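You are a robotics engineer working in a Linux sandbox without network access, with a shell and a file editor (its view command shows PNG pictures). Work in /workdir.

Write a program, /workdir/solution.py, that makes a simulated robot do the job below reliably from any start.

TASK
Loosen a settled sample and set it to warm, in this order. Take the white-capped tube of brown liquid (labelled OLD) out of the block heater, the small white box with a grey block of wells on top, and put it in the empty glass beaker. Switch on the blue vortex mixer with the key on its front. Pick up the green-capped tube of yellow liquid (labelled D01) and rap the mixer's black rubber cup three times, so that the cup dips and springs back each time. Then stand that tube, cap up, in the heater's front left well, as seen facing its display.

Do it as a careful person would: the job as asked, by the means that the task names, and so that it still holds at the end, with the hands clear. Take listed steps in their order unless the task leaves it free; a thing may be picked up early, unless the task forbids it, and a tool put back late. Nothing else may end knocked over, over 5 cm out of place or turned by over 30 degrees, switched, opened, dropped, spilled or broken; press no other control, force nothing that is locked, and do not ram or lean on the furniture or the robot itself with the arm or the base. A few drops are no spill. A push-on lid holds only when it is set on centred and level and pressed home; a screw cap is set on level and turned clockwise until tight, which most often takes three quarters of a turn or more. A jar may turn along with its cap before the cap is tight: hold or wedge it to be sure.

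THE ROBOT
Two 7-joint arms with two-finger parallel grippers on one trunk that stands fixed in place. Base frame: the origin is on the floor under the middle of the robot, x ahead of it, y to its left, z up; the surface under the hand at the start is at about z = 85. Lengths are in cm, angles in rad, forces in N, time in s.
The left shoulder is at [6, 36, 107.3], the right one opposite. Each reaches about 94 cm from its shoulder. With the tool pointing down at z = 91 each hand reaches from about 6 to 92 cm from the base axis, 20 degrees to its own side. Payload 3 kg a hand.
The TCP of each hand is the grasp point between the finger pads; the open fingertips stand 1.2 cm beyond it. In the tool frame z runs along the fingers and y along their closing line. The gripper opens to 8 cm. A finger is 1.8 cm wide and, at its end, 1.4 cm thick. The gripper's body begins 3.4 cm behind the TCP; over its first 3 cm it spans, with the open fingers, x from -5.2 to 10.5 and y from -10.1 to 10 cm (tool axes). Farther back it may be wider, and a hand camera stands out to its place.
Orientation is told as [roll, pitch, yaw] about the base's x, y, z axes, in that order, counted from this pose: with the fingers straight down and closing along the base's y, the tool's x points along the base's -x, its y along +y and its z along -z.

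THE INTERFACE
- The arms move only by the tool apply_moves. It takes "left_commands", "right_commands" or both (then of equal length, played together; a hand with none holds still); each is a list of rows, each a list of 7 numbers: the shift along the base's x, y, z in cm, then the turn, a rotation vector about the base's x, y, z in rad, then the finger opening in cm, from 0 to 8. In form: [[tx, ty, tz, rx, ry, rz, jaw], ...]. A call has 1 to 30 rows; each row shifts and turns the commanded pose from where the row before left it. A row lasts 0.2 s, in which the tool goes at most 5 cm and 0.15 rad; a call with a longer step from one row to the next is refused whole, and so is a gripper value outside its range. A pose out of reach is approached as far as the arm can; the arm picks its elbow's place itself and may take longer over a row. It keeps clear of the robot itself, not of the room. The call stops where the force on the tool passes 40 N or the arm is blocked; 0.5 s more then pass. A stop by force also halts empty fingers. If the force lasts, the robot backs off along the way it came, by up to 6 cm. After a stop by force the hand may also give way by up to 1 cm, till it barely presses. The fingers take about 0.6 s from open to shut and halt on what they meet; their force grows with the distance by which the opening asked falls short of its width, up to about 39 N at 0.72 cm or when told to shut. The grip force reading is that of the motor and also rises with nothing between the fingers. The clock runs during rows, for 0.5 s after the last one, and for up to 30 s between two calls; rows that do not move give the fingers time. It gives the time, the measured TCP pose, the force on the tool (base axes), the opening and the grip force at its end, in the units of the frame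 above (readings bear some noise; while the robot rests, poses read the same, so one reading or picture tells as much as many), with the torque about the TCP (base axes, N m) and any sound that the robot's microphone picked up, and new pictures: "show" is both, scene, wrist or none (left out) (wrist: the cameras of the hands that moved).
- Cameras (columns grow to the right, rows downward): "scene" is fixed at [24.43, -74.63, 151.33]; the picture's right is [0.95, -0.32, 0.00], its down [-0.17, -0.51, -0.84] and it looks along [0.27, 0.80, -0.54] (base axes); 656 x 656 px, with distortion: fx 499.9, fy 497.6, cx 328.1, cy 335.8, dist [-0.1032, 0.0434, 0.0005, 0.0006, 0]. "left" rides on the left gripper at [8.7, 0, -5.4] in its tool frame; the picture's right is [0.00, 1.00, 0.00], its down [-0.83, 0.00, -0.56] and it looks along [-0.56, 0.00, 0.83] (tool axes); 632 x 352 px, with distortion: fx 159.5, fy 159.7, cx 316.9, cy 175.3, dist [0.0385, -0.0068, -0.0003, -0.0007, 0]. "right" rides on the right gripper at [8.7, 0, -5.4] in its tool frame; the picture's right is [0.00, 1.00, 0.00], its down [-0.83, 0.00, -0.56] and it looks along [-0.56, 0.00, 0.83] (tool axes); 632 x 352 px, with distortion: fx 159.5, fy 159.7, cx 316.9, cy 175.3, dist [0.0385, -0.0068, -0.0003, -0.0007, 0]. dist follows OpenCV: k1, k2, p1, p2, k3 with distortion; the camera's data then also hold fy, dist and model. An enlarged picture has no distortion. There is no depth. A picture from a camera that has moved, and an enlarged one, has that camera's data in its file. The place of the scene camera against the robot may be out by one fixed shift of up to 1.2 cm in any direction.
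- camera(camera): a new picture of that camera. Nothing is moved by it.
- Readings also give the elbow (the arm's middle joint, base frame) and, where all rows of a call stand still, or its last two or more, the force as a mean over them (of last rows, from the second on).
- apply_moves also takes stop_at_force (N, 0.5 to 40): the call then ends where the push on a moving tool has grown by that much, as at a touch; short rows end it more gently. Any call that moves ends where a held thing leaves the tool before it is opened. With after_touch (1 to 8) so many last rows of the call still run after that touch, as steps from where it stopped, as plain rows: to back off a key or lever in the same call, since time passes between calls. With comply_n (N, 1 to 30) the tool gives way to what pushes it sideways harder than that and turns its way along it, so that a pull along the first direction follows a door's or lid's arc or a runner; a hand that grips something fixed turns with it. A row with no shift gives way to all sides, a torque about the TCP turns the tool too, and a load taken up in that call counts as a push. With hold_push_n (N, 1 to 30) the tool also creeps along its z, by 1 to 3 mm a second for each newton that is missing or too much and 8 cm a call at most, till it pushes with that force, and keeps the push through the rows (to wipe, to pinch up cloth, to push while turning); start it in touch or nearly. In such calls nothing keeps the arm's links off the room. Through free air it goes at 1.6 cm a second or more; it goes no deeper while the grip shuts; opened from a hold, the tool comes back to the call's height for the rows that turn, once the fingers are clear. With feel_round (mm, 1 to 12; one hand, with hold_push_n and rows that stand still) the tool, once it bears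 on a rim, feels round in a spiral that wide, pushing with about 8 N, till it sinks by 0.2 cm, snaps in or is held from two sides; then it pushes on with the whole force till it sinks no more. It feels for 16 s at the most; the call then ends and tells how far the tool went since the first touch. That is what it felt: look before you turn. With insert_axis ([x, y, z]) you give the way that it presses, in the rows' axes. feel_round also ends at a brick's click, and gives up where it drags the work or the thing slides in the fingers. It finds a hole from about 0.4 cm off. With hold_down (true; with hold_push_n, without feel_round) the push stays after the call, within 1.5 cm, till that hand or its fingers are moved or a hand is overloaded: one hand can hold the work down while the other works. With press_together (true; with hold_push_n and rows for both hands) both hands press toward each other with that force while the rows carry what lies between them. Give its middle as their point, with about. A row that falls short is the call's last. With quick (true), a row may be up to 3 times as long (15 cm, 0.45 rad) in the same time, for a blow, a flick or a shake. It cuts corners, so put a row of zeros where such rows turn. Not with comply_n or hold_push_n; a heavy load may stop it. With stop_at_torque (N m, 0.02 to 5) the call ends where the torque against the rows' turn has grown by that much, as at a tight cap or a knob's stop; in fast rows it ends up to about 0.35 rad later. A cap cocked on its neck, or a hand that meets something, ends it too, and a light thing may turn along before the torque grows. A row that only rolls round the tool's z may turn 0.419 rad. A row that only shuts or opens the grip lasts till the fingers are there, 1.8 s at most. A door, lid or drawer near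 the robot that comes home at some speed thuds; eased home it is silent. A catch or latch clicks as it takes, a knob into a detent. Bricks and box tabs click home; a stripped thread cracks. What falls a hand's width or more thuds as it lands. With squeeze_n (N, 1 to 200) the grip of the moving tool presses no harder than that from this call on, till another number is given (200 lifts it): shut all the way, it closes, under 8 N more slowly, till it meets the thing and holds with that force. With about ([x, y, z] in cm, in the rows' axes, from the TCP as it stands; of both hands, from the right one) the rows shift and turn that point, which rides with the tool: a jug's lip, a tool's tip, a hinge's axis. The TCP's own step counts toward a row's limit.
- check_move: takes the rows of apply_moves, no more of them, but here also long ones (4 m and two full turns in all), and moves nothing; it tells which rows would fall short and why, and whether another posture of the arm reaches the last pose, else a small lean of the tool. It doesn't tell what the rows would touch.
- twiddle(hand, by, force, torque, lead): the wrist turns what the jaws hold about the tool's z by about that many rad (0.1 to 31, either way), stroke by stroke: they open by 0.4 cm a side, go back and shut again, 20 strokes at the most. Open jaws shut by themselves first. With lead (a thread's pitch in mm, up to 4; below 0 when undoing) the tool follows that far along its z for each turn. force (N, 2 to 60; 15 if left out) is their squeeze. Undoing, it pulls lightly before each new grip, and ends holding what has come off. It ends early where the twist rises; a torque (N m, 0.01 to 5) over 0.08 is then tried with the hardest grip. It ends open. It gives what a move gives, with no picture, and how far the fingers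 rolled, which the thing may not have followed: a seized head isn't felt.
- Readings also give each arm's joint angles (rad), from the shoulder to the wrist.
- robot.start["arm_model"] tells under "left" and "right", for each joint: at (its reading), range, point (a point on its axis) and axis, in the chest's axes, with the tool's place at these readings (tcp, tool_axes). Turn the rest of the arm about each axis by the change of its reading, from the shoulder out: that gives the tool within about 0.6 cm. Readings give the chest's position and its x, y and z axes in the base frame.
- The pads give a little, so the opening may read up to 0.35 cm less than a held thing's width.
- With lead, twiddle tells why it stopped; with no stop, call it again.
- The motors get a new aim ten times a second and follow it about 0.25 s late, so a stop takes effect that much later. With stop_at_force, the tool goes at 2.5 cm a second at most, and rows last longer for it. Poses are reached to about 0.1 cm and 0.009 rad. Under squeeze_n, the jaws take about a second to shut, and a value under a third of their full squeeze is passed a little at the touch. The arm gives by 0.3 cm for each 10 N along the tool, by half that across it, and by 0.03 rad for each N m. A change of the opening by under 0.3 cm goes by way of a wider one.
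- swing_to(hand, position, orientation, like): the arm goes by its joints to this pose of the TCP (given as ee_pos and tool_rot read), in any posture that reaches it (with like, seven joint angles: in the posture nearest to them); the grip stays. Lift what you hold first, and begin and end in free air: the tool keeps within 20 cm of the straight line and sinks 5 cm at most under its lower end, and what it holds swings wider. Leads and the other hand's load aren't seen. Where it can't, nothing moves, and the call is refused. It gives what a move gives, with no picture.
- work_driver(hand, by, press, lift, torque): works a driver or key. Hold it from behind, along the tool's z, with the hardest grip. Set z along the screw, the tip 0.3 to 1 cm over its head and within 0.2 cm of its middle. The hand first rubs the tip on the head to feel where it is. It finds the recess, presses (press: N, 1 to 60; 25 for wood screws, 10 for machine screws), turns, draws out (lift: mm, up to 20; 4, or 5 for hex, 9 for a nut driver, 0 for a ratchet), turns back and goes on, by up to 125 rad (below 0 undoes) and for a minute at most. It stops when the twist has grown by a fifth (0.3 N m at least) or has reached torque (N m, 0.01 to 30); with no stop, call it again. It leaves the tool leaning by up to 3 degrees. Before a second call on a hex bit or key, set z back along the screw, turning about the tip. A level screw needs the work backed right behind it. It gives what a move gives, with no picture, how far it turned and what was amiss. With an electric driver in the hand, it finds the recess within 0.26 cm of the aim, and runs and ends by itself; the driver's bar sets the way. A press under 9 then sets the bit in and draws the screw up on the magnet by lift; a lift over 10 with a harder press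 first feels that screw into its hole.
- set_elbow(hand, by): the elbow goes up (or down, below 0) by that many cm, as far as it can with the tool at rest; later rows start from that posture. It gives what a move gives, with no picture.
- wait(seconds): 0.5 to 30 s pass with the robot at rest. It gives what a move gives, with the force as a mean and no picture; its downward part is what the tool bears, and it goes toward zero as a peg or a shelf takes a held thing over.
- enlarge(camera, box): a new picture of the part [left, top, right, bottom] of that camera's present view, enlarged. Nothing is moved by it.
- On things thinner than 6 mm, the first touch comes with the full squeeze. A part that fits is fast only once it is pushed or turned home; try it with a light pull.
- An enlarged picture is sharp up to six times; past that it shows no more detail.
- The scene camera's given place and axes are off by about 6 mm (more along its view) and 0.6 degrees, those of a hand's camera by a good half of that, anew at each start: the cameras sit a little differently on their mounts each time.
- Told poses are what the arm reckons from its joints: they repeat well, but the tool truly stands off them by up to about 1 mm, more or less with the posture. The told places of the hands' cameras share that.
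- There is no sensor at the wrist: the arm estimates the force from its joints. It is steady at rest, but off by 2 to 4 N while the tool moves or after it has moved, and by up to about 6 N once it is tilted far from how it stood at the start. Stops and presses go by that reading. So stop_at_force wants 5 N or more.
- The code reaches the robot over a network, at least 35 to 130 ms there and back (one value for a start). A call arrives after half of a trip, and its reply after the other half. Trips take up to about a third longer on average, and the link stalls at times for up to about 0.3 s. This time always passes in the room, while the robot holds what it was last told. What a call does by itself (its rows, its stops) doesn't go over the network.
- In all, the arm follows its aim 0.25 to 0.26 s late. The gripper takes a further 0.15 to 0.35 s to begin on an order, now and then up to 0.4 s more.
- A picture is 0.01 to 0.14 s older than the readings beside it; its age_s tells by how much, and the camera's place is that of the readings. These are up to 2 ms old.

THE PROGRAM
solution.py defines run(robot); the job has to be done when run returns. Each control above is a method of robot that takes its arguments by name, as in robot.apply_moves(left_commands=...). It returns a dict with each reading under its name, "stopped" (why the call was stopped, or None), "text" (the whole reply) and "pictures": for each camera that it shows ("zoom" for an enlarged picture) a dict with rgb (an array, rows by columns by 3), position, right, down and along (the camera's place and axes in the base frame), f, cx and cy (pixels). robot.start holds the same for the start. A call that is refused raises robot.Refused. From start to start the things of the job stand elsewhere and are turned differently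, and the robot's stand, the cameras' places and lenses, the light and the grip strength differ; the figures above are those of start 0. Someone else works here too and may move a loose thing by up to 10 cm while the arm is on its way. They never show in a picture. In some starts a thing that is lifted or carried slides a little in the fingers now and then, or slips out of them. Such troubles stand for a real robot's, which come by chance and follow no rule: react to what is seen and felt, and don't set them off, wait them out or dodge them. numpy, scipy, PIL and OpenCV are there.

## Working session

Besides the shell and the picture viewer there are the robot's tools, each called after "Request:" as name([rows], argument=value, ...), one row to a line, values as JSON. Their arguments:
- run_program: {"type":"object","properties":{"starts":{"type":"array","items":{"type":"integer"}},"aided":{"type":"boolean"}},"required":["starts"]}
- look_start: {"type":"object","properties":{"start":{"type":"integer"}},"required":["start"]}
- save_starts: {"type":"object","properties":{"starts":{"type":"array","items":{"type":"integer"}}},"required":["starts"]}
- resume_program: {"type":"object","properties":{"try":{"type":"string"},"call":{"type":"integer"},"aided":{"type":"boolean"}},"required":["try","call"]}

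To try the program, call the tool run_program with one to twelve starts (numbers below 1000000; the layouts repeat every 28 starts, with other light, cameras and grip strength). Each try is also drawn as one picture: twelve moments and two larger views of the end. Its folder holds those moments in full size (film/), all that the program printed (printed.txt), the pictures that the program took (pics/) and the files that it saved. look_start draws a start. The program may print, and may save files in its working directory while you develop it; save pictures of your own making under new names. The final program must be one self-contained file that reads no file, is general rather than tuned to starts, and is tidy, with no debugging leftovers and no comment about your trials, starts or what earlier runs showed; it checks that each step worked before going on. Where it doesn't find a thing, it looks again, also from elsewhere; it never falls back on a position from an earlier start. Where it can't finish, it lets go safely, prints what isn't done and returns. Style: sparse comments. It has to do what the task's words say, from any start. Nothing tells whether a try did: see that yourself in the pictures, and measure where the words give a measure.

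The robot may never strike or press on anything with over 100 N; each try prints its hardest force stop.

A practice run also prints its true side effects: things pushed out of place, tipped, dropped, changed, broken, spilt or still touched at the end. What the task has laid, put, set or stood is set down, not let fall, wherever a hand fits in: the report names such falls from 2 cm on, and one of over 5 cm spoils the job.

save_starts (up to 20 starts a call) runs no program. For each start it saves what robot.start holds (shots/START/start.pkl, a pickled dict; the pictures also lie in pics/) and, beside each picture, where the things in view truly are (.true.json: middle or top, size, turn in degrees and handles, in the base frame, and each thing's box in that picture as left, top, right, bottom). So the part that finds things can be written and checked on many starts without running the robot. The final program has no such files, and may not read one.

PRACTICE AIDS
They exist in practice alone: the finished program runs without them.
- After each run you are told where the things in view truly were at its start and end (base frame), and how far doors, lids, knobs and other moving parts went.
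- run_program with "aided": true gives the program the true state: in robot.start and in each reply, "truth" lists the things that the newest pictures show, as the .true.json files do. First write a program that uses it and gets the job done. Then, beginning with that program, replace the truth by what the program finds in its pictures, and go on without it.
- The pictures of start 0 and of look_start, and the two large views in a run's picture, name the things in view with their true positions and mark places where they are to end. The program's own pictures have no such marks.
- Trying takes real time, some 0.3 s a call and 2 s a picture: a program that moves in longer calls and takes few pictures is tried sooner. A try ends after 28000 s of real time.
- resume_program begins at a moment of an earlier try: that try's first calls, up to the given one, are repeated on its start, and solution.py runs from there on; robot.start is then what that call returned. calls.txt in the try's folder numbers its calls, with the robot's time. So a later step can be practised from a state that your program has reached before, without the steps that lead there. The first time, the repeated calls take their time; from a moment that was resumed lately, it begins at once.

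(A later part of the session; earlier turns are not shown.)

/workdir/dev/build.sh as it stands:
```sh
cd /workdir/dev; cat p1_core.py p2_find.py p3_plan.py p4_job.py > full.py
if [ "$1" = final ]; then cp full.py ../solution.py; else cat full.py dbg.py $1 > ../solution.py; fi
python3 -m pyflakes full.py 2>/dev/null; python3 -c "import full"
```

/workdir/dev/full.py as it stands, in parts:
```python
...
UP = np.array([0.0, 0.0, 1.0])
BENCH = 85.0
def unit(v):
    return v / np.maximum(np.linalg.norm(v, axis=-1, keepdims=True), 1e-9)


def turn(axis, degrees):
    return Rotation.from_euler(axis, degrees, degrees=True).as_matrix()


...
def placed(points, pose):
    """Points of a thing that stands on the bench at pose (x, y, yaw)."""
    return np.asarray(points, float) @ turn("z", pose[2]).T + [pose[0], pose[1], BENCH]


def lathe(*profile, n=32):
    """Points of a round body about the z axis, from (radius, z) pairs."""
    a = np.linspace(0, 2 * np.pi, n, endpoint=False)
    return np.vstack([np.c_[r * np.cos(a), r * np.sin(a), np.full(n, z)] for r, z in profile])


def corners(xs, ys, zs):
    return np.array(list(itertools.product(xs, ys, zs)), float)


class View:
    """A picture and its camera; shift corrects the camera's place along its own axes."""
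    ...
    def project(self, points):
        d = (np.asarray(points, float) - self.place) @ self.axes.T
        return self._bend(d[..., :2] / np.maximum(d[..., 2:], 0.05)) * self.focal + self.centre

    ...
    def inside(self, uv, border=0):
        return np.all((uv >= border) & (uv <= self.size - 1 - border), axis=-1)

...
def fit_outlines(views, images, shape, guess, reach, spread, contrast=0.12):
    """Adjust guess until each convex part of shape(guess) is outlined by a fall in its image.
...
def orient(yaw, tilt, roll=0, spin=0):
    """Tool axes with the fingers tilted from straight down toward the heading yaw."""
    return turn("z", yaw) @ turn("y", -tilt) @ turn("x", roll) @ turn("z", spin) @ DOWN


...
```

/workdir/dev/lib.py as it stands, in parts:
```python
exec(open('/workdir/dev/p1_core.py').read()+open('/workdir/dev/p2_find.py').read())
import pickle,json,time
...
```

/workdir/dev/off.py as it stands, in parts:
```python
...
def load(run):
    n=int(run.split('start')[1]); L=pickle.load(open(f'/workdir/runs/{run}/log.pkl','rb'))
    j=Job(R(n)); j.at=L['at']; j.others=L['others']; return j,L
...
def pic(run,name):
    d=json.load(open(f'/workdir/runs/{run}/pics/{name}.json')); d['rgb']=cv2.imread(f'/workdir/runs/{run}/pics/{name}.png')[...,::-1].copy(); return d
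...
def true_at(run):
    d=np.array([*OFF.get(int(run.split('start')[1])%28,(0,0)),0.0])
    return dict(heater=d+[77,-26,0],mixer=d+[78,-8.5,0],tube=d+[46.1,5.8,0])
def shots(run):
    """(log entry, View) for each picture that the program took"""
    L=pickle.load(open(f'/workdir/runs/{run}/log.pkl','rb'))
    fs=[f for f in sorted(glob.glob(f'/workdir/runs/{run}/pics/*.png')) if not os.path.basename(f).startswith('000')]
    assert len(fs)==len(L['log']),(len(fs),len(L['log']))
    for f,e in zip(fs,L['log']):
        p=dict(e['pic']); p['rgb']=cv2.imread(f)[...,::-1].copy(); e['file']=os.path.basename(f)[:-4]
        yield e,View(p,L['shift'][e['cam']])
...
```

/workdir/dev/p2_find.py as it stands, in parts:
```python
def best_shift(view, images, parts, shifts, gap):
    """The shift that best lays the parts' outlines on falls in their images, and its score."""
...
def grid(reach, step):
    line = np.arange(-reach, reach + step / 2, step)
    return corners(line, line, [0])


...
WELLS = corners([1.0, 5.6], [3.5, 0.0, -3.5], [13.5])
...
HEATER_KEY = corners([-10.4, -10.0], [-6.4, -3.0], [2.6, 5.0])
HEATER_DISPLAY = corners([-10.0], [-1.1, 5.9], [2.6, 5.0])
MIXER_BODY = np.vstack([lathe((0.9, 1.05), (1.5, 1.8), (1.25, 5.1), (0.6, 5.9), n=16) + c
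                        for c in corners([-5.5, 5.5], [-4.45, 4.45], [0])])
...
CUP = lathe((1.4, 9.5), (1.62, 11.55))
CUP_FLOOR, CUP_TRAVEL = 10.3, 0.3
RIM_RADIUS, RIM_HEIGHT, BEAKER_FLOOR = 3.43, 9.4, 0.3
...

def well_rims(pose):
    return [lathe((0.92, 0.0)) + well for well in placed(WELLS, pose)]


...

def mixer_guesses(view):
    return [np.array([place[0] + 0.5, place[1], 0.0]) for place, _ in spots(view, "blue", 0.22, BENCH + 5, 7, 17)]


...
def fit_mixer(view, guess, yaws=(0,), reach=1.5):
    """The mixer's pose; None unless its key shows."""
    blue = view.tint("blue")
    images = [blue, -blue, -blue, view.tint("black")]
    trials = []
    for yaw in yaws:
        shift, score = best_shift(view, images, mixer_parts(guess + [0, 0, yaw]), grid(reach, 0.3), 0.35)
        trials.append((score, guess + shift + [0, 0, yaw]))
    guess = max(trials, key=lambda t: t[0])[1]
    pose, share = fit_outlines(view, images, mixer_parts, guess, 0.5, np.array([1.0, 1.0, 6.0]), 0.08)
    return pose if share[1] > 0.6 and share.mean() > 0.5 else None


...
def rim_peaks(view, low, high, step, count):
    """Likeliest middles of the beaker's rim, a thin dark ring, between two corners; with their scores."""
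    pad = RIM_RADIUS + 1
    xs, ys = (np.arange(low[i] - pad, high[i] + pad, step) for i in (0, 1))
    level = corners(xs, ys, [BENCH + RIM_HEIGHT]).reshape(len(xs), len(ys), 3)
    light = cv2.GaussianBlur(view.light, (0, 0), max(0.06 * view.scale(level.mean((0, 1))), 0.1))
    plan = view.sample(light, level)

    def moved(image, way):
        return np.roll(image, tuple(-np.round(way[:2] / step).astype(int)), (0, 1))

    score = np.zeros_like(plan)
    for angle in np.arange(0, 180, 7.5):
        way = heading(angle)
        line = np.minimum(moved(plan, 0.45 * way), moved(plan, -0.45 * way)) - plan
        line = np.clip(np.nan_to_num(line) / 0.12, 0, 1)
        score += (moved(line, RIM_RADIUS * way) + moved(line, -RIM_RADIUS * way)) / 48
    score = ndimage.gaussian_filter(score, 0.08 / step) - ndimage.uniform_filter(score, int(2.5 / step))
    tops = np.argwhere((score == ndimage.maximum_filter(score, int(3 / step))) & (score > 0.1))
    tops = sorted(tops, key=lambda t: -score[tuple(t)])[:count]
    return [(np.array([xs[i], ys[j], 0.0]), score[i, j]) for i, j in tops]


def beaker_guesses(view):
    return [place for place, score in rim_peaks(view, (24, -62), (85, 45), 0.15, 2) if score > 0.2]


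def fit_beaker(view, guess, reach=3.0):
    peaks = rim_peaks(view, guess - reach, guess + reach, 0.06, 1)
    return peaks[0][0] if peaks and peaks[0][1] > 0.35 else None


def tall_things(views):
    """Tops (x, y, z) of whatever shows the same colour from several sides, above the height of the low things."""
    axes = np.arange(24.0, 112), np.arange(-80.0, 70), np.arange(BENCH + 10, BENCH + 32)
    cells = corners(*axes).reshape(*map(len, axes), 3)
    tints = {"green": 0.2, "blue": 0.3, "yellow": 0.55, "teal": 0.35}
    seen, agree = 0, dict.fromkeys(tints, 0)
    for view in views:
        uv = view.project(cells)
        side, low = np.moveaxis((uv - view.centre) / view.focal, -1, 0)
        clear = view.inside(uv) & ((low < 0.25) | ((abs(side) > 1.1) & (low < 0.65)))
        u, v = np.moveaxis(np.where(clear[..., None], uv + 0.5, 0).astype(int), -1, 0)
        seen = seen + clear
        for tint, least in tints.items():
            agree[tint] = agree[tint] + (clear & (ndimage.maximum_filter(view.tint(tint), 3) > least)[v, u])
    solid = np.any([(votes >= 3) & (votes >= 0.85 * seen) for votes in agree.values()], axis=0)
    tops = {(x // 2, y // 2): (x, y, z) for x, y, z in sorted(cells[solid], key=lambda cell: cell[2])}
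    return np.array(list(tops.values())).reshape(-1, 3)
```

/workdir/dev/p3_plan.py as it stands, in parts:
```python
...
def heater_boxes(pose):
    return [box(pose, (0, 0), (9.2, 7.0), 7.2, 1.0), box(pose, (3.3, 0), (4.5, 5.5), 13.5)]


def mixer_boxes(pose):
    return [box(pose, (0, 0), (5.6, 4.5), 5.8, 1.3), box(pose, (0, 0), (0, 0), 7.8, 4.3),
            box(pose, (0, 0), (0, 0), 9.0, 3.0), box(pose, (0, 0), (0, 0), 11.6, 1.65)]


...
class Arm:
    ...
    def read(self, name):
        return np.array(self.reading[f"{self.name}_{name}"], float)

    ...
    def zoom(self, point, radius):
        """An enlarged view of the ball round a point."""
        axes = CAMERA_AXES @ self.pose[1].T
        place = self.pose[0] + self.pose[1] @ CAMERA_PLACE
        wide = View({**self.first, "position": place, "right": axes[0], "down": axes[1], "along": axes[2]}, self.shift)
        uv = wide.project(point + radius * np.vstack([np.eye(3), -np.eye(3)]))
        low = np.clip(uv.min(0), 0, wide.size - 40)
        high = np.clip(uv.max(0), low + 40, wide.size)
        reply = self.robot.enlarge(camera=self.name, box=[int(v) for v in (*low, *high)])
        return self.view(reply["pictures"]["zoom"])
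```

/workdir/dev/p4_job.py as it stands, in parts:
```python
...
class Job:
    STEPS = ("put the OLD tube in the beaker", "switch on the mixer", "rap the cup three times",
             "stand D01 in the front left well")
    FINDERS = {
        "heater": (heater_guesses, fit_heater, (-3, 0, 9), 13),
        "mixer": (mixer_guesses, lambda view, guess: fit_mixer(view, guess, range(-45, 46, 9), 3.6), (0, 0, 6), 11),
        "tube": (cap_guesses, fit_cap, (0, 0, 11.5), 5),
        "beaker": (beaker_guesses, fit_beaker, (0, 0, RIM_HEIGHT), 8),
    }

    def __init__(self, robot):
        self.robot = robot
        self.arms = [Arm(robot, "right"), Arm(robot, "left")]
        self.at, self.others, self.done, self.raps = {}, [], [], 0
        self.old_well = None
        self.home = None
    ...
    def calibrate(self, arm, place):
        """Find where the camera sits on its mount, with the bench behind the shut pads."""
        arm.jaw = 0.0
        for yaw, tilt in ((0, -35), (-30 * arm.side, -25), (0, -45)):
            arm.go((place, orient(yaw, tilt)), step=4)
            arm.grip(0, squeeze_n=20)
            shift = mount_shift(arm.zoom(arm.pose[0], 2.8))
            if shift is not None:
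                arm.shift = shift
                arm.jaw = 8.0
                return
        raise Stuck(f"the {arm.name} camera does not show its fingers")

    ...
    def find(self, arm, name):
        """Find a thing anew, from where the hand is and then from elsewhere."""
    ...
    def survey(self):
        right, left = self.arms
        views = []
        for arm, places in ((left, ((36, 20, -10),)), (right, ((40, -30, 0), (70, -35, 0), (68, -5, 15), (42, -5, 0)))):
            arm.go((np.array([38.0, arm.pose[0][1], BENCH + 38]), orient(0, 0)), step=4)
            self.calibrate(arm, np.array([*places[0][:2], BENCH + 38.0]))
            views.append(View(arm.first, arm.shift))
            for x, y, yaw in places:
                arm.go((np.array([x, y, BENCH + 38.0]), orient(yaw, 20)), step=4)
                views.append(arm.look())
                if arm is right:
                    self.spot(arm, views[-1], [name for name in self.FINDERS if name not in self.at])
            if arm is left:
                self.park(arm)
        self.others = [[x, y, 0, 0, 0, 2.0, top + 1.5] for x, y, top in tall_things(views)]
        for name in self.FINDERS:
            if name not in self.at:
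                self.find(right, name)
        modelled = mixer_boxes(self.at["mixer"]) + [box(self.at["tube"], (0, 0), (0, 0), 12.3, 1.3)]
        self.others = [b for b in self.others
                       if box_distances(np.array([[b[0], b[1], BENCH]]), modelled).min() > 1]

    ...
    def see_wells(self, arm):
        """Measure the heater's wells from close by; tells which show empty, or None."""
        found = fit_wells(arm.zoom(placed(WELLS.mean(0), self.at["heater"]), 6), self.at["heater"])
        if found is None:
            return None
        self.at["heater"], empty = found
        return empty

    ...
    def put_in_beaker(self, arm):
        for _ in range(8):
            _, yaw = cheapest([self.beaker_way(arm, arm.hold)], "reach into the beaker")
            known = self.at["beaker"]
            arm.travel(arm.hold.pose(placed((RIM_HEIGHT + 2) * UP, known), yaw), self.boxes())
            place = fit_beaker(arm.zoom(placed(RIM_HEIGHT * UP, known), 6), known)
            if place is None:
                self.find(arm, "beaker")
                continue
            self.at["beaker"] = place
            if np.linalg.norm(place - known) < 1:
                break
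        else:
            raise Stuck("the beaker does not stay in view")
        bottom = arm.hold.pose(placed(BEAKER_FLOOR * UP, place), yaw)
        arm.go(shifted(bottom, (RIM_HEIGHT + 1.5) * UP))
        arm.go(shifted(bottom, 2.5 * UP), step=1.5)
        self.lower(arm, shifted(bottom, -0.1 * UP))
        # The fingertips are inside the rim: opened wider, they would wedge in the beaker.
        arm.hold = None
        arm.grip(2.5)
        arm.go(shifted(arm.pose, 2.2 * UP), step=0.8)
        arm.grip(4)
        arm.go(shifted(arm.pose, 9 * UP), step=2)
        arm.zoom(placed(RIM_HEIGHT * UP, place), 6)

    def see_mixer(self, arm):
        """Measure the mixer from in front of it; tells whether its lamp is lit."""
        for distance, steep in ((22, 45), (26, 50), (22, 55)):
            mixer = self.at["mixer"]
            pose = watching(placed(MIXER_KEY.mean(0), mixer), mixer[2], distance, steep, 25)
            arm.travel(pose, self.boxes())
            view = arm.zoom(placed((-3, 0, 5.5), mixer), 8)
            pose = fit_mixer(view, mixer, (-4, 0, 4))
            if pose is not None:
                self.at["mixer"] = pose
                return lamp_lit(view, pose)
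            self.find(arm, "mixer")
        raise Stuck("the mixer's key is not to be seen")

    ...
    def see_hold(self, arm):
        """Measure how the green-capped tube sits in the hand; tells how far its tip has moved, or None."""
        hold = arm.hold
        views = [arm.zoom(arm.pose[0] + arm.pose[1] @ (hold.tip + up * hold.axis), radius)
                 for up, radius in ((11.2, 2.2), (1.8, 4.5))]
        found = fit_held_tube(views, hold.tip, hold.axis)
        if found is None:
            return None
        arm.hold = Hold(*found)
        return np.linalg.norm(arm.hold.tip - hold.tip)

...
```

```bash
cd /workdir; python3 - <<'E'
p='dev/p2_find.py'; s=open(p).read()
def rep(a,b):
    global s
    assert s.count(a)==1,(s.count(a),a); s=s.replace(a,b)
i=s.index('MIXER_BODY ='); j=s.index('CUP_FLOOR, CUP_TRAVEL')
s=s[:i]+'''BLOCK_TOP = corners([-1.2, 7.8], [-5.5, 5.5], [13.5])
MIXER_BODY = np.vstack([lathe((0.45, 1.05), (1.0, 1.6), (1.04, 5.5), (0.83, 5.75), n=16) + corner
                        for corner in corners([-5.92, 5.92], [-4.67, 4.67], [0])] + [lathe((4.0, 7.8), (3.3, 8.85))])
MIXER_KEY = corners([-7.3, -7.0], [-1.65, 1.65], [1.7, 3.5])
MIXER_DISPLAY = corners([-7.0], [-4.52, -2.19], [1.93, 3.31])
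MIXER_LAMP = np.array([-7.05, 3.25, 2.6])
CUP = lathe((1.34, 9.45), (1.7, 11.6))
'''+s[j:]
i=s.index('def well_rims'); j=s.index('def mixer_guesses')
s=s[:i]+'''def block_parts(pose):
    return [lathe((0.92, 0.0)) + well for well in placed(WELLS, pose)] + [placed(BLOCK_TOP, pose)]


def heater_parts(pose):
    return block_parts(pose) + [placed(HEATER_KEY, pose), placed(HEATER_DISPLAY, pose)]


def fit_wells(view, guess):
    """The heater's pose and which wells show empty, from a close view of its block."""
    images = [view.tint("dark")] * (len(WELLS) + 1)
    shift, _ = best_shift(view, images, block_parts(guess), grid(1.5, 0.15), 0.2)
    pose, share = fit_outlines(view, images, block_parts, guess + shift, 0.3, np.array([0.5, 0.5, 4.0]))
    return (pose, share[:-1] > 0.8) if np.sum(share[:-1] > 0.7) >= 3 and share[-1] > 0.4 else None


def fit_heater(view, guess):
    """The heater's pose from a view of its front and its wells."""
    dark = view.tint("dark")
    images = [dark] * (len(WELLS) + 1) + [view.tint("orange"), dark]
    key, trials = placed(HEATER_KEY.mean(0), guess), []
    for yaw in guess[2] + np.arange(-30, 31, 3):
        pose = np.array([*(key - turn("z", yaw) @ HEATER_KEY.mean(0))[:2], yaw])
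        shift, score = best_shift(view, images, heater_parts(pose), grid(2.4, 0.3), 0.3)
        trials.append((score, pose + shift))
    guess = max(trials, key=lambda t: t[0])[1]
    pose, share = fit_outlines(view, images, heater_parts, guess, 0.5, np.array([0.7, 0.7, 4.0]))
    return pose if np.sum(share[:len(WELLS)] > 0.6) >= 2 and share[-2:].min() > 0.4 else None


'''+s[j:]
rep('''    blue = view.tint("blue")
    images = [blue, -blue, -blue, view.tint("black")]''','''    blue, black = view.tint("blue"), view.tint("black")
    images = [blue, -blue, black, black]''')
rep('''np.array([1.0, 1.0, 6.0]), 0.08)
    return pose if share[1] > 0.6 and share.mean() > 0.5 else None''','''np.array([1.0, 1.0, 6.0]), 0.06)
    return pose if share[1:3].max() > 0.6 and share.mean() > 0.5 else None''')
rep('"""The mixer\'s pose; None unless its key shows."""','"""The mixer\'s pose; None unless its front shows."""')
rep("max(0.06 * view.scale","max(0.04 * view.scale")
rep('''        line = np.minimum(moved(plan, 0.45 * way), moved(plan, -0.45 * way)) - plan
        line = np.clip(np.nan_to_num(line) / 0.12, 0, 1)''','''        line = np.minimum(moved(plan, gap * way), moved(plan, -gap * way)) - plan
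        line = np.clip(np.nan_to_num(line) / 0.15, 0, 1)''')
rep("    pad = RIM_RADIUS + 1\n","    pad, gap = RIM_RADIUS + 1, max(0.3, 3 * step)\n")
rep("0.15, 2) if score > 0.2]","0.15, 2) if score > 0.17]")
rep("peaks[0][1] > 0.35","peaks[0][1] > 0.23")
i=s.index('def tall_things')
s=s[:i]+'''def bystanders(views):
    """Boxes (x, y, yaw, half sizes, top) under whatever shows the same colour from several sides."""
    axes = np.arange(24.0, 112), np.arange(-80.0, 70), np.arange(BENCH + 2, BENCH + 32)
    cells = corners(*axes).reshape(*map(len, axes), 3)
    tints = {"green": 0.2, "blue": 0.3, "yellow": 0.55, "teal": 0.35}
    seen, agree = 0, dict.fromkeys(tints, 0)
    for view in views:
        uv = view.project(cells)
        side, low = np.moveaxis((uv - view.centre) / view.focal, -1, 0)
        beside_fingers = view.inside(uv) & ((low < 0.25) | ((abs(side) > 1.1) & (low < 0.65)))
        u, v = np.moveaxis(np.where(beside_fingers[..., None], uv + 0.5, 0).astype(int), -1, 0)
        seen = seen + beside_fingers
        for tint, least in tints.items():
            agree[tint] = agree[tint] + (beside_fingers & (ndimage.maximum_filter(view.tint(tint), 5) > least)[v, u])
    found = []
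    for votes in agree.values():
        labels, count = ndimage.label((votes >= 3) & (votes >= 0.8 * seen), np.ones((3, 3, 3)))
        for label in range(1, count + 1):
            # The cones of sight overlap most widely at the thing's true height.
            part = labels == label
            areas = part.sum((0, 1))
            level = np.flatnonzero(areas >= 0.85 * areas.max())[-1]
            if part.sum() > 2:
                middle, size, yaw = cv2.minAreaRect(cells[:, :, level, :2][part[:, :, level]].astype(np.float32))
                found.append((*middle, yaw, size[0] / 2, size[1] / 2, axes[2][level]))
    return found
'''
open(p,'w').write(s)

p='dev/p3_plan.py'; s=open(p).read()
rep("uv = wide.project(point + radius * np.vstack([np.eye(3), -np.eye(3)]))","""across = unit(np.cross(point - place, axes[:2]))
        uv = wide.project(point + radius * np.vstack([across, -across]))""")
open(p,'w').write(s)

p='dev/p4_job.py'; s=open(p).read()
rep("self.others = [[x, y, 0, 0, 0, 2.0, top + 1.5] for x, y, top in tall_things(views)]","self.others = [[*found[:5], 2.0, found[5] + 1.5] for found in bystanders(views)]")
rep('(-3, 0, 9), 13)','(-2, 0, 8), 12.5)')
rep('(0, 0, 6), 11)','(0, 0, 5.5), 10.5)')
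rep('(0, 0, 11.5), 5)','(0, 0, 11.5), 4.5)')
rep('(0, 0, RIM_HEIGHT), 8)','(0, 0, RIM_HEIGHT), 6.5)')
rep("arm.zoom(arm.pose[0], 2.8)","arm.zoom(arm.pose[0], 2.4)")
rep('self.at["heater"]), 6), self.at','self.at["heater"]), 5.5), self.at')
rep("arm.zoom(placed(RIM_HEIGHT * UP, known), 6)","arm.zoom(placed(RIM_HEIGHT * UP, known), 5)")
rep("arm.zoom(placed((-3, 0, 5.5), mixer), 8)","arm.zoom(placed((-2, 0, 5), mixer), 8)")
rep("((11.2, 2.2), (1.8, 4.5))","((11.2, 2.0), (1.8, 4.0))")
rep("modelled = mixer_boxes(self.at[\"mixer\"]) + [","modelled = heater_boxes(self.at[\"heater\"]) + mixer_boxes(self.at[\"mixer\"]) + [")
rep("modelled).min() > 1]","modelled).min() > 2]")
open(p,'w').write(s)
E
sh dev/build.sh; cat > dev/t.py <<'E'
from off import *
import time
for r in sorted(os.listdir('../runs')):
    if not r.startswith(('010','011')): continue
    j,L=load(r); T=true_at(r); d=T['mixer']-[78,-8.5,0]
    vs=[View(pic(r,'000_'+a),L['shift'][a]) for a in ('left','right')]+[v for e,v in shots(r) if e['who'][:2]==['look','survey']]
    t=time.time(); B=np.array(bystanders(vs)); B[:,:2]-=d[:2]
    print(r,round(time.time()-t,1),' | '.join('%.0f,%.0f %.0fx%.0f@%.0f h%.0f'%(b[0],b[1],2*b[3],2*b[4],b[2],b[5]) for b in B))
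E
cd dev; python3 t.py
```

```text
010_start0 0.5 46,6 2x2@90 h97 | 52,-62 3x8@45 h107 | 63,-55 3x6@45 h94 | 56,10 2x2@90 h97 | 56,16 2x2@90 h97 | 60,6 2x3@90 h97 | 78,-9 13x10@0 h91 | 108,60 5x4@90 h98 | 45,5 1x1@45 h97 | 53,-52 5x8@45 h98 | 67,-55 8x30@22 h92 | 60,-44 11x3@90 h107 | 56,10 2x1@45 h97 | 55,16 1x1@45 h97 | 60,6 2x1@0 h97 | 66,-23 4x2@90 h90 | 76,-52 23x21@90 h103 | 76,-69 4x2@63 h87
011_start20 0.5 35,-52 1x0@-90 h88 | 46,6 2x2@90 h97 | 46,-61 1x5@22 h111 | 52,-63 4x3@90 h106 | 63,-55 4x2@90 h94 | 62,31 4x1@45 h113 | 88,39 5x1@45 h113 | 96,47 5x1@45 h112 | 56,16 3x1@45 h98 | 56,10 2x2@90 h97 | 60,6 2x2@90 h97 | 78,-8 11x13@90 h91 | 53,-51 4x7@45 h98 | 84,-30 3x1@90 h107 | 56,10 1x1@90 h97 | 56,16 1x1@90 h97 | 63,-50 21x6@90 h95 | 78,-51 22x25@90 h103 | 60,6 1x1@90 h97 | 66,-23 4x1@90 h90 | 102,-52 3x5@90 h87
011_start21 0.5 32,-46 1x3@0 h91 | 34,-49 8x1@90 h88 | 46,6 2x2@90 h97 | 48,-60 1x4@27 h109 | 48,-61 1x1@45 h92 | 52,-62 3x6@45 h107 | 60,27 0x0@0 h115 | 63,-55 4x2@90 h93 | 61,31 2x0@-90 h114 | 56,10 3x1@45 h98 | 56,16 3x2@45 h97 | 59,6 2x2@90 h98 | 77,-8 11x14@90 h91 | 103,52 13x6@90 h102 | 52,-51 6x5@90 h98 | 55,-40 2x3@27 h109 | 63,-50 20x4@90 h94 | 59,-44 3x0@-90 h108 | 76,-52 24x19@90 h102 | 66,-23 4x1@90 h89 | 72,-62 3x0@-90 h88 | 78,-72 1x0@135 h88 | 78,-68 1x0@135 h88
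011_start24 0.5 31,-49 6x9@14 h89 | 43,-58 1x1@45 h112 | 46,-61 1x4@63 h112 | 46,5 3x2@45 h98 | 53,-64 3x8@27 h106 | 61,29 7x1@72 h115 | 62,-54 4x2@90 h95 | 55,9 4x1@45 h98 | 56,16 3x2@0 h97 | 60,6 4x3@27 h97 | 59,17 2x0@-90 h93 | 76,-9 12x16@90 h91 | 52,-50 4x7@45 h99 | 55,-48 9x2@90 h108 | 54,-38 2x0@-90 h110 | 56,10 2x1@0 h97 | 56,16 3x1@45 h97 | 62,-52 21x5@90 h96 | 59,5 3x1@45 h98 | 72,-51 22x14@90 h103 | 66,-24 5x2@90 h90 | 83,-60 4x18@0 h87
011_start4 0.5 46,6 2x2@90 h97 | 48,-58 1x0@135 h94 | 52,-63 3x5@18 h106 | 62,-53 2x6@27 h95 | 56,10 2x2@90 h97 | 55,16 2x2@90 h98 | 60,6 3x3@27 h97 | 78,-9 10x13@90 h91 | 88,37 2x0@-90 h108 | 90,37 2x0@-90 h107 | 92,40 3x0@-90 h106 | 96,47 8x2@90 h104 | 108,62 9x3@90 h98 | 108,65 2x0@63 h99 | 52,-51 6x5@90 h98 | 56,10 2x1@90 h97 | 55,16 1x1@45 h97 | 61,-48 16x4@90 h96 | 60,5 1x1@45 h97 | 62,-44 5x0@-90 h107 | 65,-23 4x2@90 h91 | 78,-52 23x26@90 h103 | 69,-66 1x0@-90 h90
011_start5 0.5 46,6 2x2@90 h98 | 48,-58 1x0@135 h94 | 52,-62 2x7@27 h107 | 62,-54 4x2@90 h95 | 56,10 2x3@90 h98 | 55,16 3x2@45 h98 | 60,6 2x3@90 h98 | 77,-8 11x14@90 h92 | 109,60 5x4@90 h98 | 52,-50 4x7@45 h99 | 64,-53 6x27@16 h94 | 60,-42 9x5@90 h108 | 56,10 2x1@0 h97 | 56,16 2x1@45 h97 | 60,6 2x1@0 h97 | 66,-24 5x2@90 h90 | 76,-52 23x20@90 h103
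011_start7 0.5 34,-50 5x1@90 h87 | 46,5 2x2@90 h98 | 52,-62 3x5@27 h107 | 62,-54 4x2@90 h96 | 56,9 3x2@45 h98 | 56,16 2x2@90 h97 | 60,5 2x3@63 h98 | 78,-9 10x13@90 h91 | 86,31 1x1@45 h110 | 108,62 14x6@90 h99 | 52,-50 7x5@90 h99 | 56,-38 1x0@-90 h109 | 56,10 2x1@0 h97 | 62,-49 3x18@6 h96 | 78,-52 24x25@90 h103 | 60,5 1x1@45 h98 | 67,-24 6x2@90 h89 | 91,-72 2x0@-90 h95
```

```bash
cd /workdir; sed -i 's/(votes >= 3) \& (votes >= 0.8 \* seen)/(votes >= 3) \& (votes == seen)/' dev/p2_find.py; sh dev/build.sh; cd dev; sed -i 's/for b in B))/for b in B if b[0]<85 and b[5]>92))/' t.py; python3 t.py
```

```text
010_start0 0.5 46,6 2x1@45 h97 | 52,-62 3x8@45 h107 | 62,-53 2x6@37 h96 | 56,10 2x2@90 h97 | 56,16 2x2@0 h97 | 60,6 2x1@45 h97 | 70,-8 5x1@90 h93 | 53,-52 5x8@45 h98 | 61,-47 5x16@11 h97 | 60,-44 11x3@90 h107 | 56,10 1x1@45 h97 | 56,16 1x0@180 h97 | 60,6 1x1@45 h97 | 76,-52 23x21@90 h103
011_start20 0.5 46,6 2x2@90 h97 | 46,-61 1x5@22 h111 | 52,-63 4x3@90 h106 | 62,-54 3x2@90 h95 | 62,31 4x1@45 h113 | 56,10 2x2@90 h97 | 56,16 2x1@45 h98 | 60,6 2x2@90 h97 | 53,-51 4x7@45 h98 | 84,-30 3x1@90 h107 | 61,-50 17x4@90 h97 | 56,10 1x0@-90 h97 | 61,-48 10x2@90 h109 | 60,5 1x1@45 h97 | 78,-51 22x24@90 h103
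011_start21 0.5 46,6 2x2@90 h97 | 48,-60 1x4@27 h109 | 52,-62 3x6@45 h107 | 60,27 0x0@0 h115 | 61,31 2x0@-90 h114 | 63,-55 1x4@18 h94 | 56,10 2x1@90 h97 | 56,16 2x1@90 h97 | 60,6 2x1@90 h97 | 52,-51 6x5@90 h98 | 55,-40 2x3@27 h109 | 58,-45 10x0@-90 h101 | 62,-48 12x1@90 h94 | 74,-51 22x18@90 h103
011_start24 0.5 43,-58 1x1@45 h112 | 46,-61 1x4@63 h112 | 46,6 3x1@90 h98 | 52,-61 2x3@45 h107 | 61,29 7x1@72 h115 | 62,-54 3x2@90 h95 | 56,10 2x2@90 h97 | 56,16 2x2@90 h97 | 59,6 3x2@90 h98 | 52,-51 4x5@90 h99 | 54,-38 2x0@-90 h110 | 55,-51 2x0@-90 h109 | 56,10 1x1@90 h97 | 56,16 1x1@90 h97 | 62,-52 21x4@90 h97 | 59,6 1x2@90 h98 | 70,-50 21x13@90 h104
011_start4 0.5 46,6 3x1@45 h97 | 48,-58 1x0@135 h94 | 52,-63 3x5@18 h106 | 62,-54 4x2@90 h95 | 56,10 2x2@90 h97 | 56,16 2x2@0 h97 | 60,6 2x1@45 h97 | 52,-52 5x5@90 h98 | 56,9 1x1@45 h97 | 62,-47 12x2@90 h95 | 67,-60 7x2@90 h102 | 82,-47 19x30@39 h103
011_start5 0.5 46,6 2x2@90 h98 | 48,-58 1x0@135 h94 | 52,-62 2x7@27 h107 | 62,-54 4x2@90 h95 | 56,16 3x1@45 h98 | 56,10 2x2@90 h98 | 60,5 3x1@45 h98 | 52,-50 4x7@45 h99 | 61,-46 5x16@11 h98 | 60,-42 9x5@90 h108 | 56,10 2x1@0 h97 | 55,16 1x1@45 h97 | 60,6 2x1@0 h97 | 76,-52 23x20@90 h103
011_start7 0.5 46,6 2x2@90 h97 | 52,-62 3x5@27 h107 | 63,-55 4x2@90 h94 | 56,10 2x2@90 h97 | 56,16 3x1@45 h97 | 60,6 1x2@90 h97 | 52,-51 6x5@90 h99 | 62,-47 12x3@90 h95 | 64,-22 1x0@-90 h93 | 67,-60 3x8@27 h103 | 81,-48 18x29@39 h103
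```

```bash
cd /workdir; sed -i 's/(votes >= 3) \& (votes == seen)/(votes >= 3) \& (votes >= 0.8 * seen)/' dev/p2_find.py; python3 - <<'E'
p='dev/p4_job.py'; s=open(p).read()
def rep(a,b):
    global s
    assert s.count(a)==1,(s.count(a),a); s=s.replace(a,b)
rep("""        for arm, places in ((left, ((36, 20, -10),)), (right, ((40, -30, 0), (70, -35, 0), (68, -5, 15), (42, -5, 0)))):
""","""        for arm, places in ((left, [(36, 20, -10, 20)]),
                            (right, [(40, -30, 0, 20), (66, -36, 0, -10), (66, -5, -40, 15), (42, -5, 0, 20)])):
""")
rep("for x, y, yaw in places:","for x, y, yaw, tilt in places:")
rep("orient(yaw, 20)), step=4)","orient(yaw, tilt)), step=4)")
open(p,'w').write(s)
E
sh dev/build.sh
cat > dev/rep.py <<'E'
import sys,glob,re
for d in sorted(glob.glob('/workdir/runs/%s_*'%sys.argv[1])):
    print('==',d.split('/')[-1]); out=[]
    for l in open(d+'/log.txt'):
        l=l.rstrip().replace("'",'')
        if 'plan' in l[:10] and ('carry' in l or 'key' in l or 'cup' in l): out.append(re.sub(r'\s+',' ',l.replace('plan','').replace('reach the','').replace('to both the cup and the well','')))
        elif '-> None' in l: out.append('!'+l.split()[0])
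        elif 'stopped in' in l or 'ended' in l: out.append('STOP:'+l[:60]+l[l.find('stopped'):][:90])
        elif 'thud' in l: out.append('THUD:'+l[:70])
        elif 'click' in l: out.append('click')
    print(' |'.join(out))
E
```

```text
(no output)
```

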